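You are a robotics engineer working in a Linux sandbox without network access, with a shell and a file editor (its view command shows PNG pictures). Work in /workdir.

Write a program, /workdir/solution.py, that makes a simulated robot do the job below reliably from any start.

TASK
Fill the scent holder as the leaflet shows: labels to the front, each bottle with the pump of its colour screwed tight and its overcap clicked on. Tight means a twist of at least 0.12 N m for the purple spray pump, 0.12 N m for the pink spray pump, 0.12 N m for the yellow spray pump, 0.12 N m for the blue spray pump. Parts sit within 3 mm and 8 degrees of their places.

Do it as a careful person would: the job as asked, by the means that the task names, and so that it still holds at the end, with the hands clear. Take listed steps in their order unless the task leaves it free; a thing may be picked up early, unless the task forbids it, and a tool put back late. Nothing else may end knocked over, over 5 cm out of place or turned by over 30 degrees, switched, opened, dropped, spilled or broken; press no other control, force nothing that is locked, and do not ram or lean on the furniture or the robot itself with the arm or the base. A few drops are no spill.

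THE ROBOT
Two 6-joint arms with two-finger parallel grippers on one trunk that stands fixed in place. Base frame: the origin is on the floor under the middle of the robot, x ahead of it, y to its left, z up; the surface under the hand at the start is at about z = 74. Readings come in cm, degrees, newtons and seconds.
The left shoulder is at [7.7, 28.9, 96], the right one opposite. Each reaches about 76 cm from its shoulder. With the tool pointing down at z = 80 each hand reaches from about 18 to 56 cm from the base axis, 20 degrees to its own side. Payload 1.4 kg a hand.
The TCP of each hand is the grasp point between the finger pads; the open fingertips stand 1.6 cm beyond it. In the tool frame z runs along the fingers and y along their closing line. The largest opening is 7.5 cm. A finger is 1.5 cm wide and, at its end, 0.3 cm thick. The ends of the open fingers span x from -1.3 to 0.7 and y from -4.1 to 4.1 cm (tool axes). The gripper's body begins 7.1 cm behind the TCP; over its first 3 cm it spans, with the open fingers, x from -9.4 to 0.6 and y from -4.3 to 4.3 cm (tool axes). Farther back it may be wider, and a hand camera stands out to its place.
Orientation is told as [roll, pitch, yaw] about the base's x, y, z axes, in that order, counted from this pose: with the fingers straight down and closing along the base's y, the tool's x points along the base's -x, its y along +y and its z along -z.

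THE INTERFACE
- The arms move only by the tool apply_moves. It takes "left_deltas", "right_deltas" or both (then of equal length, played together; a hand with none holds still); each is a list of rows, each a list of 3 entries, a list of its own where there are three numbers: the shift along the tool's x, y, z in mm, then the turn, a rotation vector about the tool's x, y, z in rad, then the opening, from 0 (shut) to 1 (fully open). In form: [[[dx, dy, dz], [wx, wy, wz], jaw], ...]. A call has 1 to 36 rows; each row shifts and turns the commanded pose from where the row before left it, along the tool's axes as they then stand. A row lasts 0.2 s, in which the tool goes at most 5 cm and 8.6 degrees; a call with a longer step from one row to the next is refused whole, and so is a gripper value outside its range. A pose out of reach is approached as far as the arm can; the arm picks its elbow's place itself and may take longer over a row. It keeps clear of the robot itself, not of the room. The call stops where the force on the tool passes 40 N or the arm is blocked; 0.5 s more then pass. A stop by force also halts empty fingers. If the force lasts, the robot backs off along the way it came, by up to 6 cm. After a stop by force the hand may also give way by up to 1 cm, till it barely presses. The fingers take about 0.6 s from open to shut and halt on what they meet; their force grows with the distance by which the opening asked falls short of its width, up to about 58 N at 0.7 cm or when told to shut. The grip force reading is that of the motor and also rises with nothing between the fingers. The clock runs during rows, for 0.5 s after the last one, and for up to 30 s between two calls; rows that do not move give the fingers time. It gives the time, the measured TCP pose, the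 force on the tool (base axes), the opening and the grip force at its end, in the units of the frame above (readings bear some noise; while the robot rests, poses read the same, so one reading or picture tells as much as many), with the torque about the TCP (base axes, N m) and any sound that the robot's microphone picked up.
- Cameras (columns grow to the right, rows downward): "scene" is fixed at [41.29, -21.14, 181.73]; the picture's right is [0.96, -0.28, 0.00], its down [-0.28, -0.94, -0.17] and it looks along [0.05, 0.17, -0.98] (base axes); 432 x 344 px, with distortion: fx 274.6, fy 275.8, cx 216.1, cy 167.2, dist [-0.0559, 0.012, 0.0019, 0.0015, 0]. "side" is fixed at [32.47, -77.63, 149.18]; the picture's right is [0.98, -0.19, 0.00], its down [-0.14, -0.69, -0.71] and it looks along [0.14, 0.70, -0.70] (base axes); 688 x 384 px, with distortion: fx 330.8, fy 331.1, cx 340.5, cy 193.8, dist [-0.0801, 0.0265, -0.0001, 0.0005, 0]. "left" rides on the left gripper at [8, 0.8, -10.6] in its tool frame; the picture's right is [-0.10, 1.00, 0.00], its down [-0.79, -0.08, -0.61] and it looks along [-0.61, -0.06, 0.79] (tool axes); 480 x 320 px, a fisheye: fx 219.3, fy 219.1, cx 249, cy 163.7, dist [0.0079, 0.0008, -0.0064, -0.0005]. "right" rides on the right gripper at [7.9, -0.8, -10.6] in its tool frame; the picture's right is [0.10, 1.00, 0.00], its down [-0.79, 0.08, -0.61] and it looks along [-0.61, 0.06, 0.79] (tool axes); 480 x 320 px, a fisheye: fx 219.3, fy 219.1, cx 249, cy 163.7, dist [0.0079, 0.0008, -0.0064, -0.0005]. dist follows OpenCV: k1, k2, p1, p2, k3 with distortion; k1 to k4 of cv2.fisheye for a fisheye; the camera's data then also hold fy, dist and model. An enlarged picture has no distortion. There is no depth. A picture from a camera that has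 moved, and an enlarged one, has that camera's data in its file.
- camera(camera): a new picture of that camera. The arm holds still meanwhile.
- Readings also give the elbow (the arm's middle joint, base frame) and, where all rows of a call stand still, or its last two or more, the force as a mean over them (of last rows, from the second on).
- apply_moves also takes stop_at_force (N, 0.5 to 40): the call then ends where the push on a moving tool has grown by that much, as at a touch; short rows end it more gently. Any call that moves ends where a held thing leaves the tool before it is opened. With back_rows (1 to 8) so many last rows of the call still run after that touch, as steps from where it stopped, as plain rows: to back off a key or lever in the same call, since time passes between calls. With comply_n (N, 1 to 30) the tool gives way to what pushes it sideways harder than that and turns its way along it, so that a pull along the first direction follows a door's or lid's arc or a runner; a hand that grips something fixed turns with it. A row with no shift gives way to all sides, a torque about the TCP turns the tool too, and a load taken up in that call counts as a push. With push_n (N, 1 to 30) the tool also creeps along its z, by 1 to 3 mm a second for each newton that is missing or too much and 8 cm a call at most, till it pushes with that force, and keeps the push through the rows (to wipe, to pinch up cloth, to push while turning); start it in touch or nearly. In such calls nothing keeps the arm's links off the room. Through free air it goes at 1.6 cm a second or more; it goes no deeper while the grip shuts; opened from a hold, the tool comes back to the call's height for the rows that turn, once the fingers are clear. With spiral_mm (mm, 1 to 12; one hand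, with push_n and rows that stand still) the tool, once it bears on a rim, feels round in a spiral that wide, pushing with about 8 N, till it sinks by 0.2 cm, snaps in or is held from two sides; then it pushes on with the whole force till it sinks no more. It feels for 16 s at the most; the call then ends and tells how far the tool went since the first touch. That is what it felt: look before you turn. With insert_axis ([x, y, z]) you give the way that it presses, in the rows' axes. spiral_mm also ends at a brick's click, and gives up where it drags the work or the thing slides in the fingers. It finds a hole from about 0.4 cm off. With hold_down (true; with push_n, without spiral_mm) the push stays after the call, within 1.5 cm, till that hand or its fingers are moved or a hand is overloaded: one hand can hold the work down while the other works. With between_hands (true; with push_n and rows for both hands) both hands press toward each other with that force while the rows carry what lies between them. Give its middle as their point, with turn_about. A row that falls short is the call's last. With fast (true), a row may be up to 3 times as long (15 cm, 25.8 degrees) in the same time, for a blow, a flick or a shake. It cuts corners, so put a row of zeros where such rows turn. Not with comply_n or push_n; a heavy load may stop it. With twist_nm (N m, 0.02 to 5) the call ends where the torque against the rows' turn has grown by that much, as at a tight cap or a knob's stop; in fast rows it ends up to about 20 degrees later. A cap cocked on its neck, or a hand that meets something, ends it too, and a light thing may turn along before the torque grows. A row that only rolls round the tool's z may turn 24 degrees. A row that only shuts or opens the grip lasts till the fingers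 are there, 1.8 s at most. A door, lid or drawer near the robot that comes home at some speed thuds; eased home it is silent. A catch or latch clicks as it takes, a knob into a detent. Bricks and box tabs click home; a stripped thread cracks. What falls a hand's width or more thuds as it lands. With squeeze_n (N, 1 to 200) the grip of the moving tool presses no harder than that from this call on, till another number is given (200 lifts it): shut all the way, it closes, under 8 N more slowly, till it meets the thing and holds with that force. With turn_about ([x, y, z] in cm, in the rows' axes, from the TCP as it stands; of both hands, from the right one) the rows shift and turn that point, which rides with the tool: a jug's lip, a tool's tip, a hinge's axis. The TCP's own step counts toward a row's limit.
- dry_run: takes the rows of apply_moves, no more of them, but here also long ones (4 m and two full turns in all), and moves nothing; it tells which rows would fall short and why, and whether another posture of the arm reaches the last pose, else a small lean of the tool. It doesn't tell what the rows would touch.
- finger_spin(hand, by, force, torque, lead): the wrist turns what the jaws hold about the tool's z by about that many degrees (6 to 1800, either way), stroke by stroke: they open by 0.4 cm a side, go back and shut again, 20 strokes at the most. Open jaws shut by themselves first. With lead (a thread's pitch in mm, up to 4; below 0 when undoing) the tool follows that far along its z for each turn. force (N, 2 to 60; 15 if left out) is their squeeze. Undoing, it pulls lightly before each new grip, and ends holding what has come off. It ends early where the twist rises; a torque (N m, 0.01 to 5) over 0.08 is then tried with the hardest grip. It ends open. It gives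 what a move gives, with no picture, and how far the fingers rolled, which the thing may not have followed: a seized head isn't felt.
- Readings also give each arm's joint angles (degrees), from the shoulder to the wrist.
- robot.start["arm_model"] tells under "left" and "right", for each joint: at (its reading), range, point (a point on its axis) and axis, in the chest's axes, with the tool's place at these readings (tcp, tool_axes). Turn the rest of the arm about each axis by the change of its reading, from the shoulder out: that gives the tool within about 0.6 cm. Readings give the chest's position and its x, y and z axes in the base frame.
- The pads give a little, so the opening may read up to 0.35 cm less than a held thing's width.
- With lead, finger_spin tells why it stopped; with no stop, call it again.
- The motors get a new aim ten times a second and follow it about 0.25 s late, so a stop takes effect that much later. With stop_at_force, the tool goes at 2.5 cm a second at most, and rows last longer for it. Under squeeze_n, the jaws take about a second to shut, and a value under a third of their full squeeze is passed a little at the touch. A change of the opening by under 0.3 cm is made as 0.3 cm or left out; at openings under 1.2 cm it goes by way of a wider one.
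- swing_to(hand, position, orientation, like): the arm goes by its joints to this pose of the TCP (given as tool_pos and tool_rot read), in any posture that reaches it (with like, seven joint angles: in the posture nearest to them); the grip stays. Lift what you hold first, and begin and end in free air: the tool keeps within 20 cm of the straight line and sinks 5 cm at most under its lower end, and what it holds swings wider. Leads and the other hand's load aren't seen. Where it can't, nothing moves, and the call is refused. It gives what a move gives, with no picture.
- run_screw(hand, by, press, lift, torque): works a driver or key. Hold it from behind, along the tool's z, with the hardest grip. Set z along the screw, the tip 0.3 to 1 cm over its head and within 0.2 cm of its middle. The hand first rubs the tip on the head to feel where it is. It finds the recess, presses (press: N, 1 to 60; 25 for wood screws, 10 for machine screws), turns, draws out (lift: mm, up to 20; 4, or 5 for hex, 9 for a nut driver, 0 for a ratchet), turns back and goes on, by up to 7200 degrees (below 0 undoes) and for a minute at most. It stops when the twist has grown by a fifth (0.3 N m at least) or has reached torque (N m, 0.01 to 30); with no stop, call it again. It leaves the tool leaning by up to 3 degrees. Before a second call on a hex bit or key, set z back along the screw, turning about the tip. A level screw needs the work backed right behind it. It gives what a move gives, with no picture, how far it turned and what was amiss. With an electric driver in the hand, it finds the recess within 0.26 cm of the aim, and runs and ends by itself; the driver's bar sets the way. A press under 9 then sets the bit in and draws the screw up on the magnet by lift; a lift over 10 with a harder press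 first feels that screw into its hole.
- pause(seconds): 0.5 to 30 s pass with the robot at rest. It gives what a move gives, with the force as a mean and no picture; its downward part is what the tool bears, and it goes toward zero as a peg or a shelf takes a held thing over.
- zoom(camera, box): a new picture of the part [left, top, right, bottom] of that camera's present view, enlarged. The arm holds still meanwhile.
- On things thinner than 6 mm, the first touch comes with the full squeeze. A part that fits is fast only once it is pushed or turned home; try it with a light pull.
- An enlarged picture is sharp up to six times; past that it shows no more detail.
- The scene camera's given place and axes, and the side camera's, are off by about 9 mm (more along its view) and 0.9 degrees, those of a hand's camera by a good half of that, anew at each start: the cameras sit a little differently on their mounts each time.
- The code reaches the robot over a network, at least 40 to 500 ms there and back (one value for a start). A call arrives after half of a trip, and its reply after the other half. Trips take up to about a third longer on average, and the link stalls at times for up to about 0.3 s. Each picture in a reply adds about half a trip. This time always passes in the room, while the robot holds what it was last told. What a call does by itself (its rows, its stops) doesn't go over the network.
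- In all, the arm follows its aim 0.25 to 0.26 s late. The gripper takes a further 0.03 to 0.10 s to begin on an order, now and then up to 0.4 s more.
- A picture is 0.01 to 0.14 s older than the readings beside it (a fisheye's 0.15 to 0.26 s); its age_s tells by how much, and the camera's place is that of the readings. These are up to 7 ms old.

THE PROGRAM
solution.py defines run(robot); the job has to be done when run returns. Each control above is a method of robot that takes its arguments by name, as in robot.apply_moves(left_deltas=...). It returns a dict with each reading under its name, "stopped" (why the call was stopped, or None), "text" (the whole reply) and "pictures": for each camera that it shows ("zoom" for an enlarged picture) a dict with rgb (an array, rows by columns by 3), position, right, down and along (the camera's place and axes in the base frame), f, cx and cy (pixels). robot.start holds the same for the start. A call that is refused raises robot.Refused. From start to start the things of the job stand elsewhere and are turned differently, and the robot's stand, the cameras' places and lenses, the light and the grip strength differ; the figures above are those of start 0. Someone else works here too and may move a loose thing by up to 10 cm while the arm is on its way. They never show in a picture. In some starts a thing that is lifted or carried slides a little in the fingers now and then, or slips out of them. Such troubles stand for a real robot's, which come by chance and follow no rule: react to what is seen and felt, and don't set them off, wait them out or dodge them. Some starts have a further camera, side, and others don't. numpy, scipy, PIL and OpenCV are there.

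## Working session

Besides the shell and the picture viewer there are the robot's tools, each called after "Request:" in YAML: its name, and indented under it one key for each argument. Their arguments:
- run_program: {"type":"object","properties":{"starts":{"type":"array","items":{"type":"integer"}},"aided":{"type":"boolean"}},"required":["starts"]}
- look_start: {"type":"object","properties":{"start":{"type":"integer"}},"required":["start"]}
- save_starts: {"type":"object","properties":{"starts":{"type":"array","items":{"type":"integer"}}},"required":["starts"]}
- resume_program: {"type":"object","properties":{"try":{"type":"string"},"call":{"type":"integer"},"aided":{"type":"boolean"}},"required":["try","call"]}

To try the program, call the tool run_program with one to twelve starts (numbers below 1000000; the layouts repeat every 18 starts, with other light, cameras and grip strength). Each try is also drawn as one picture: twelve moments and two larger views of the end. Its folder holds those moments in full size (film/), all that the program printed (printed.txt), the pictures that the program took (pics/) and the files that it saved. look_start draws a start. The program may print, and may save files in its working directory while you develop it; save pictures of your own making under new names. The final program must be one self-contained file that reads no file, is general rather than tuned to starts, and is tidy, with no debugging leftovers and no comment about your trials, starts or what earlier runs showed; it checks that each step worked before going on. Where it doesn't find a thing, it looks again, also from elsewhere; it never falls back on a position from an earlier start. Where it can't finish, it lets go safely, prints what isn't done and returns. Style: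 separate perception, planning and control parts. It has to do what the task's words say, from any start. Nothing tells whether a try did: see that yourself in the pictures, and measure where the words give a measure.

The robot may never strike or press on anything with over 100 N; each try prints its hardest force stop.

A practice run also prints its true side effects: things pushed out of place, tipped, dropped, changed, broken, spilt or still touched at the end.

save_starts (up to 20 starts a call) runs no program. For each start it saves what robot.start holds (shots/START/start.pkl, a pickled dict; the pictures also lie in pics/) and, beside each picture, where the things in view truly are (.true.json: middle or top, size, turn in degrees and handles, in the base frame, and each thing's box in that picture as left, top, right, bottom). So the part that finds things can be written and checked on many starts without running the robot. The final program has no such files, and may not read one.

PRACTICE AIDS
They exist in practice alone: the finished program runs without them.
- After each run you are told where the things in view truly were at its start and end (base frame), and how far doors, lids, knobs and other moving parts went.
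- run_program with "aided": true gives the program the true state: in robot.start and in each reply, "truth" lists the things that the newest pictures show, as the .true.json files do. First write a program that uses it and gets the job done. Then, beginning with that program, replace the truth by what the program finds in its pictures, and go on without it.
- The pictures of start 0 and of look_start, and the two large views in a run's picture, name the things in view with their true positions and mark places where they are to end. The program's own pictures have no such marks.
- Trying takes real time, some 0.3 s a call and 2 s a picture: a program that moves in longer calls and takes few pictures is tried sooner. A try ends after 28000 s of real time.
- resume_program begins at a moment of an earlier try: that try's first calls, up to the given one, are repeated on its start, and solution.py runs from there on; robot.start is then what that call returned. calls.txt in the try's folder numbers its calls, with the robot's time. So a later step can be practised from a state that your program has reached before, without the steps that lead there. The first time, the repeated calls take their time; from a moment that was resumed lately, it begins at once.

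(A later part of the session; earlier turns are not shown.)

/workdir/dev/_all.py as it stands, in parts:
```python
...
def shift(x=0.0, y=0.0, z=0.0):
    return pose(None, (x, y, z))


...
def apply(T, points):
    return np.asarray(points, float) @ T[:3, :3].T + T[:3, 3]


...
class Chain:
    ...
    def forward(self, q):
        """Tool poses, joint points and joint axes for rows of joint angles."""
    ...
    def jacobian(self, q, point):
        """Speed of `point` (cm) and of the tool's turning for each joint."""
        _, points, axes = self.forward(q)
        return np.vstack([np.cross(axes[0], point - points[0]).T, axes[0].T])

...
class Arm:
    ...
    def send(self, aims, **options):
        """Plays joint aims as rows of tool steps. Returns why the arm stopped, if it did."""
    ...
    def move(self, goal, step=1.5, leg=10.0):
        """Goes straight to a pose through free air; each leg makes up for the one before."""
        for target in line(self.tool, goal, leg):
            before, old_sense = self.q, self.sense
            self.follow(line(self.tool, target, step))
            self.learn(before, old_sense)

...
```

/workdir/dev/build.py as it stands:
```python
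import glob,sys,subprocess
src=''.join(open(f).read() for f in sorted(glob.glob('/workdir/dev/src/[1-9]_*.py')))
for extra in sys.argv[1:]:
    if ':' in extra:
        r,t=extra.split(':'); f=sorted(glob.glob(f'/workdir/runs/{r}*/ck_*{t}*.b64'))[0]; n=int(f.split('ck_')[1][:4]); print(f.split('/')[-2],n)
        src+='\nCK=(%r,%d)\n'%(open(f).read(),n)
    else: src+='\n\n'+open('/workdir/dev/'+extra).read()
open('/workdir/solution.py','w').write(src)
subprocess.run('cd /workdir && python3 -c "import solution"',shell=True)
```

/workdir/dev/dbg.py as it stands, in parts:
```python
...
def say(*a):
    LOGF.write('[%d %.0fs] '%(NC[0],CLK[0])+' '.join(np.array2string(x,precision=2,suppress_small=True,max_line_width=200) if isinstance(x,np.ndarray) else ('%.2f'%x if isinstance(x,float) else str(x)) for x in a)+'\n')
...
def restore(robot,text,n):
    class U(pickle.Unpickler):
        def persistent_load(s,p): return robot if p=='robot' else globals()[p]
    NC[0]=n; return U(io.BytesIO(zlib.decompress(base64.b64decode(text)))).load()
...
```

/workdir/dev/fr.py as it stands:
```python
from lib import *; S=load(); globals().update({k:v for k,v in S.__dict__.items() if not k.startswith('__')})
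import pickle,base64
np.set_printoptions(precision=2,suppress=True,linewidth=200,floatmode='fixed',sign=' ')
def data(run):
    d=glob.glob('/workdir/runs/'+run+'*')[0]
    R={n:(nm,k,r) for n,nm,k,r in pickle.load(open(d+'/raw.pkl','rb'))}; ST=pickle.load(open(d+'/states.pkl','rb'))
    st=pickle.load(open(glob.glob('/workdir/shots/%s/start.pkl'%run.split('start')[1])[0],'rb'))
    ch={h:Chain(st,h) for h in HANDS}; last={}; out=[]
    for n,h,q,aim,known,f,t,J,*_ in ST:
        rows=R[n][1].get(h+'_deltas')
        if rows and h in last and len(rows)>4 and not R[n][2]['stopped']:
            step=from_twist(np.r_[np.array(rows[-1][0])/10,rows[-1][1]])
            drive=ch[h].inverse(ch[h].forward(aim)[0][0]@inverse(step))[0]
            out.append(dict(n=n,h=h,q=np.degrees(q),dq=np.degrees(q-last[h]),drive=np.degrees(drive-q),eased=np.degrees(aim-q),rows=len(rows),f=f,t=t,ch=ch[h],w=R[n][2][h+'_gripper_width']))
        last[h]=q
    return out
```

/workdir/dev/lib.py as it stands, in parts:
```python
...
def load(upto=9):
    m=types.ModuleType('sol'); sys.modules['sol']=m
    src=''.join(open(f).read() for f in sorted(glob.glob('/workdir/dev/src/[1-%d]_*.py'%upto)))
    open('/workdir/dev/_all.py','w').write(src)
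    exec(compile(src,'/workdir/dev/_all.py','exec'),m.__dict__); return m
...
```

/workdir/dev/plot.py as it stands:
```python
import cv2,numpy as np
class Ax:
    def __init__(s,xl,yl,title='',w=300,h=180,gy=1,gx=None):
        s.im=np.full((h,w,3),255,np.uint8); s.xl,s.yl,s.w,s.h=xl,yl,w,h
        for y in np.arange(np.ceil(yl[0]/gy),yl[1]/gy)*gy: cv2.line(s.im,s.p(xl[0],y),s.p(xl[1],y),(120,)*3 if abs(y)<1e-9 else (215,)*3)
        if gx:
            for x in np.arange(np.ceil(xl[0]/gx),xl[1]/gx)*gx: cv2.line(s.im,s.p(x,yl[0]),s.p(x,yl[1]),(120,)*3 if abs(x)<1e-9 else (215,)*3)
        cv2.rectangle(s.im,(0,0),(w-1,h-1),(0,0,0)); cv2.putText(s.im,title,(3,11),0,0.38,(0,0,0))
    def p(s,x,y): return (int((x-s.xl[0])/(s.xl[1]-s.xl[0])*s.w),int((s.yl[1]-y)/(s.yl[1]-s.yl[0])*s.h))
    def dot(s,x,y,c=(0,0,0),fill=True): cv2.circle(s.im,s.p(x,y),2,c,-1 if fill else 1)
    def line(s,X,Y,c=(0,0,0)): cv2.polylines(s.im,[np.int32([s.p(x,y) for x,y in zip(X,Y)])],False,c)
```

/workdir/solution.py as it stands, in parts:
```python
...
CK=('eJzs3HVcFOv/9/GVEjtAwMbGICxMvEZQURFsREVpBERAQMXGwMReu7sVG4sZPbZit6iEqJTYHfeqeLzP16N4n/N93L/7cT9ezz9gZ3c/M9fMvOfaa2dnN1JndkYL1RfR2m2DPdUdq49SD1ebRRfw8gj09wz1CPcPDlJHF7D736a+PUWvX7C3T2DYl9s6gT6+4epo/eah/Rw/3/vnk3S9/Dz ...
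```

```bash
cd /workdir/dev; python3 - <<'EOF'
from fr import *
D=data('034_start1')
last=None
for d in D:
    T=d['ch'].forward(np.radians(d['q']))[0][0]; p=apply(T,(0,0,2.5))
    if 553<=d['n']<=572 or 626<=d['n']<=633 or 671<=d['n']<=678: print(d['n'],'dp',p-last,'dq',d['dq'],'drive',d['drive'],'F',d['f'].round(0))
    last=p
print(d['q'],d['ch'].jacobian(np.radians(d['q']),p)[:3]/57.3)
EOF
```

```text
553 dp [ 0.13  0.13  0.10] dq [ 0.02  0.00 -0.06 -0.36 -0.01  0.00] drive [-0.18 -1.09  0.44 -1.77 -0.26 -0.29] F [ 3.00  2.00 -1.00]
554 dp [ 0.30  0.22  0.13] dq [-0.04 -0.00  0.07 -0.93 -0.09 -0.00] drive [-0.13 -1.08  2.01 -1.81 -0.17 -0.28] F [ 5.00  4.00  1.00]
555 dp [-0.07 -0.02 -0.59] dq [ 0.06  0.30  0.70 -0.70  0.08  0.00] drive [-0.17  1.86  1.29 -1.26 -0.26 -0.28] F [-5.00 -4.00 -0.00]
556 dp [ 0.01  0.00 -0.01] dq [-0.01 -0.02  0.08 -0.11  0.00 -0.00] drive [-0.17  2.01  1.80 -1.87 -0.26 -0.28] F [-0.00  0.00  2.00]
557 dp [-0.17 -0.17 -1.28] dq [-0.03  0.83  1.11 -1.00  0.01 -0.00] drive [-0.13  1.37  1.13 -1.43 -0.27 -0.28] F [-1.00 -2.00  0.00]
558 dp [ 0.13  0.10 -0.26] dq [ 0.00 -0.00  0.80 -1.29 -0.00  0.00] drive [-0.13  0.14  1.25 -1.37 -0.26 -0.28] F [-2.00  0.00  0.00]
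559 dp [ 0.05  0.04 -0.00] dq [-0.03 -0.02  0.12 -0.27 -0.09 -0.00] drive [-0.10  0.16  1.99 -2.10 -0.17 -0.28] F [ 3.00  2.00  3.00]
560 dp [ 0.09  0.17  0.00] dq [ 0.03 -0.00  0.18 -0.62 -0.11  0.10] drive [-0.13  2.05  2.12 -1.96 -0.06 -0.38] F [-1.00 -1.00  3.00]
561 dp [ 0.43  0.21  3.46] dq [ 0.21 -1.57 -4.52  4.47  0.90 -0.10] drive [ 0.30 -2.15 -0.50  0.45  0.23 -0.28] F [ 5.00  3.00  1.00]
565 dp [-1.15 -0.43 -1.35] dq [ 0.13 -1.83  5.84 -3.14 -0.58  0.90] drive [ 0.34 -2.12  0.99 -1.28 -0.88  0.78] F [ 1.00  1.00 -1.00]
566 dp [-0.07 -0.02 -0.44] dq [ 0.03 -0.17  1.37 -1.35 -0.01 -0.10] drive [ 0.11 -2.28  1.13 -1.41 -1.00 -0.49] F [ 4.00  4.00  1.00]
567 dp [ 0.09  0.03 -0.30] dq [-0.04  0.00  0.83 -1.17  0.01 -0.00] drive [ 0.14 -2.19  1.18 -1.31 -0.68 -0.43] F [ 4.00  2.00  0.00]
568 dp [-0.03  0.06 -0.07] dq [ 0.03 -0.03  0.26 -0.32 -0.11  0.00] drive [ 0.11 -0.99  1.63 -1.85 -0.91 -0.49] F [ 5.00  3.00  2.00]
569 dp [ 0.02  0.04 -0.39] dq [ 0.03 -0.04  1.13 -1.40 -0.01 -0.10] drive [ 0.08 -0.87  1.43 -1.50 -0.57 -0.42] F [ 4.00  3.00  1.00]
570 dp [-0.09 -0.08 -0.92] dq [ 0.02  0.71  0.66 -0.79  0.09  0.00] drive [ 0.06  1.48  0.93 -1.08 -0.63 -0.52] F [-0.00  1.00  1.00]
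571 dp [ 0.35  0.29  0.03] dq [-0.03  0.00  0.44 -1.60 -0.09 -0.00] drive [ 0.08  1.87  1.27 -0.60 -0.54 -0.47] F [ 2.00  1.00  4.00]
572 dp [ 0.25  0.11  0.00] dq [ 0.02 -0.01  0.31 -0.99  0.29  0.00] drive [ 0.06  2.00  1.56 -0.42 -0.75 -0.47] F [ 2.00  1.00  4.00]
626 dp [-0.20  0.20 -0.38] dq [ 0.26 -0.10  1.11 -1.19  0.01  0.50] drive [ 0.33 -2.10  1.37 -1.32 -0.00  0.64] F [ 5.00  4.00  1.00]
627 dp [-0.00 -0.00 -0.45] dq [-0.00 -0.09  1.31 -1.49  0.00  0.00] drive [ 0.15 -2.22  1.34 -1.22 -0.00  0.19] F [ 6.00  4.00  1.00]
628 dp [ 0.02  0.05 -0.36] dq [ 0.02 -0.03  1.01 -1.28 -0.01  0.10] drive [ 0.13 -1.26  1.22 -1.04  0.00  0.09] F [ 3.00  2.00 -1.00]
629 dp [-0.00 -0.01 -0.28] dq [-0.01  0.00  0.69 -0.81  0.00 -0.00] drive [ 0.14 -1.14  1.50 -1.37  0.00  0.09] F [ 3.00  3.00  0.00]
630 dp [-0.01 -0.03 -0.29] dq [-0.01 -0.05  0.82 -0.91  0.01 -0.00] drive [ 0.15 -1.09  1.56 -1.52 -0.00  0.09] F [ 3.00  2.00  1.00]
631 dp [ 0.01  0.02 -0.44] dq [ 0.04  0.30  0.51 -0.79 -0.01 -0.50] drive [ 0.36  1.22  0.98 -0.87  0.01 -0.60] F [-2.00 -2.00 -0.00]
632 dp [ 0.02  0.02 -0.12] dq [-0.00  0.13  0.06 -0.21  0.00  0.10] drive [ 0.18  1.29  1.40 -1.35  0.01  0.86] F [-1.00 -0.00  2.00]
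633 dp [ 0.16  0.10  0.02] dq [-0.02 -0.01  0.20 -0.70  0.01 -0.00] drive [ 0.17  1.54  1.58 -1.22  0.00  0.87] F [ 1.00  0.00  2.00]
671 dp [-0.06 -0.04 -0.47] dq [ 0.01  0.50  0.01  0.01 -0.00  0.00] drive [ 0.03  1.30  0.39 -0.34 -0.17 -0.08] F [-1.00 -2.00  0.00]
672 dp [-0.23 -0.16 -0.83] dq [ 0.01 -0.03  1.82 -1.47 -0.01  0.00] drive [ 0.02  1.48  0.67 -0.75 -0.17 -0.08] F [-3.00 -2.00 -0.00]
673 dp [ 0.22  0.20 -0.29] dq [ 0.02  0.50  0.01 -0.90 -0.00  0.00] drive [ 0.00  1.32 -0.04 -1.59 -0.16 -0.08] F [-1.00 -1.00  0.00]
674 dp [-0.34 -0.23 -0.88] dq [ 0.04  0.03  1.70 -1.12  0.02 -0.01] drive [-0.04  1.50  0.74 -1.08 -0.19 -0.08] F [-3.00 -3.00 -0.00]
675 dp [ 0.22  0.19 -0.52] dq [ 0.01  0.77 -0.01 -1.00 -0.00  0.00] drive [-0.04  1.12  0.05 -1.81 -0.19 -0.08] F [-4.00 -2.00  0.00]
676 dp [ 0.21  0.09 -0.29] dq [-0.07 -0.01  1.06 -1.83 -0.01  0.00] drive [ 0.02  1.54  1.43 -0.75 -0.18 -0.08] F [-2.00 -2.00  2.00]
677 dp [ 0.04  0.00 -0.04] dq [-0.02  0.00  0.14 -0.26  0.01 -0.00] drive [ 0.04  1.59  2.09  0.14 -0.19 -0.08] F [-0.00 -1.00  5.00]
678 dp [ 0.29  0.31  0.04] dq [ 0.07 -0.01  0.49 -1.61  0.01 -0.00] drive [-0.02  1.91  1.84 -0.38 -0.20 -0.08] F [-1.00 -2.00  5.00]
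[38.46 38.70 71.87 32.47 84.78 -9.00] [[-0.62 -0.08 -0.37 -0.33  0.22 -0.06]
 [ 0.75 -0.07 -0.29 -0.26 -0.25  0.05]
 [ 0.00 -0.94 -0.65 -0.22 -0.01 -0.00]]
```

```bash
cd /workdir/dev; cat > x14.py <<'EOF'
@guarded
def run(robot):
    job=restore(robot,*CK); sc=job.scene; arm=job.arms['right']
    arm.move(shift(z=2)@arm.tool); out=[]; rng=np.random.default_rng(0)
    say(np.degrees(arm.bias),np.degrees(arm.band))
    for pair in ((0,3),(2,4),(1,5)):
        e=np.zeros(6); e[list(pair)]=1; q0=arm.q.copy()
        for k in range(44):
            sense=np.where(abs(arm.q-q0)>np.radians(1.0),-np.sign(arm.q-q0),rng.choice([-1,1],6))
            a=sense*e*arm.FRICTION*rng.uniform(1.0,3.6,6); before=arm.q; rest=arm.q+arm.bias
            arm.send([rest,rest+a,rest,rest]); out.append((pair,a,arm.q-before))
    pickle.dump(out,open('pulse.pkl','wb'))
EOF
python3 build.py dbg.py x14.py 034_start1:rest
```

```text
034_start1 681
```

Request:
resume_program:
  try: "034_start1"
  call: 681

```text
start 1: the program ran to its end; ended at 1472 s after 133 calls; force stops 0; side effects: none; picture: runs/035_start1/film.png
truly, at the start (base frame, cm): purple scent bottle middle [66.8, 29.3, 78.9], turned -93.0 degrees; pink scent bottle middle [40.2, 13.3, 78.9], turned -84.0 degrees; yellow scent bottle middle [40.2, 26.4, 78.9], turned -107.0 degrees; blue scent bottle middle [47.2, 16.7, 78.9], turned -72.0 degrees; purple spray pump middle [57.4, -42.5, 80.0], turned -71.0 degrees; purple overcap middle [39.3, -38.2, 75.5], turned -68.0 degrees; pink spray pump middle [53.8, -31.9, 80.0], turned -71.0 degrees; pink overcap middle [34.2, -41.7, 75.5], turned -66.0 degrees; yellow spray pump middle [59.2, -47.8, 80.0], turned -71.0 degrees; yellow overcap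 middle [43.5, -31.0, 75.5], turned 150.0 degrees; blue spray pump middle [55.6, -37.2, 80.0], turned -71.0 degrees; blue overcap middle [41.7, -44.2, 75.5], turned -90.0 degrees; pump stand middle [56.5, -39.8, 77.7], turned -71.0 degrees
truly, at the end (base frame, cm): purple scent bottle middle [48.0, 4.8, 79.7], turned -91.0 degrees; pink scent bottle middle [48.1, -2.3, 79.7], turned -90.0 degrees; yellow scent bottle middle [48.1, -9.6, 79.7], turned -90.0 degrees; blue scent bottle middle [47.9, -16.7, 79.7], turned -89.0 degrees; purple spray pump middle [48.0, 4.8, 81.9], turned 23.0 degrees; purple overcap middle [48.0, 4.8, 86.5], turned 92.0 degrees; pink spray pump middle [53.8, -31.9, 80.0], turned -71.0 degrees; pink overcap middle [34.2, -41.7, 75.5], turned -66.0 degrees; yellow spray pump middle [59.2, -47.8, 80.0], turned -71.0 degrees; yellow overcap middle [43.5, -31.0, 75.5], turned 150.0 degrees; blue spray pump middle [55.6, -37.2, 80.0], turned -71.0 degrees; blue overcap middle [41.7, -44.2, 75.5], turned -90.0 degrees; leaflet middle [80.4, -14.6, 87.3], turned -94.0 degrees
```

```bash
cd /workdir/dev; head -2 ../runs/035_start1/log.txt; python3 - <<'EOF'
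import pickle,numpy as np,cv2
from plot import Ax
O=pickle.load(open('/workdir/runs/035_start1/pulse.pkl','rb'))
ims=[]
for j in range(6):
    R=[(np.degrees(a[j]),np.degrees(d[j])) for p,a,d in O if j in p]; m=max(abs(r[0]) for r in R)*1.05
    ax=Ax((-m,m),(-1.5,1.5) if j else (-.6,.6),'joint %d (grid 0.25 / 1 deg)'%j,380,300,0.25,1)
    prev=0
    for a,d in R: ax.dot(a,d,(0,0,200) if prev*a<0 else (200,0,0)); prev=a
    ims.append(ax.im)
cv2.imwrite('m.png',np.vstack([np.hstack(ims[:3]),np.hstack(ims[3:])]))
EOF
```

```text
[682 1267s] [-0.1  -0.59  0.77 -0.79 -0.45  0.17] [0.34 1.31 1.66 1.45 0.71 0.62]
[814 1472s] END real 401 s
```

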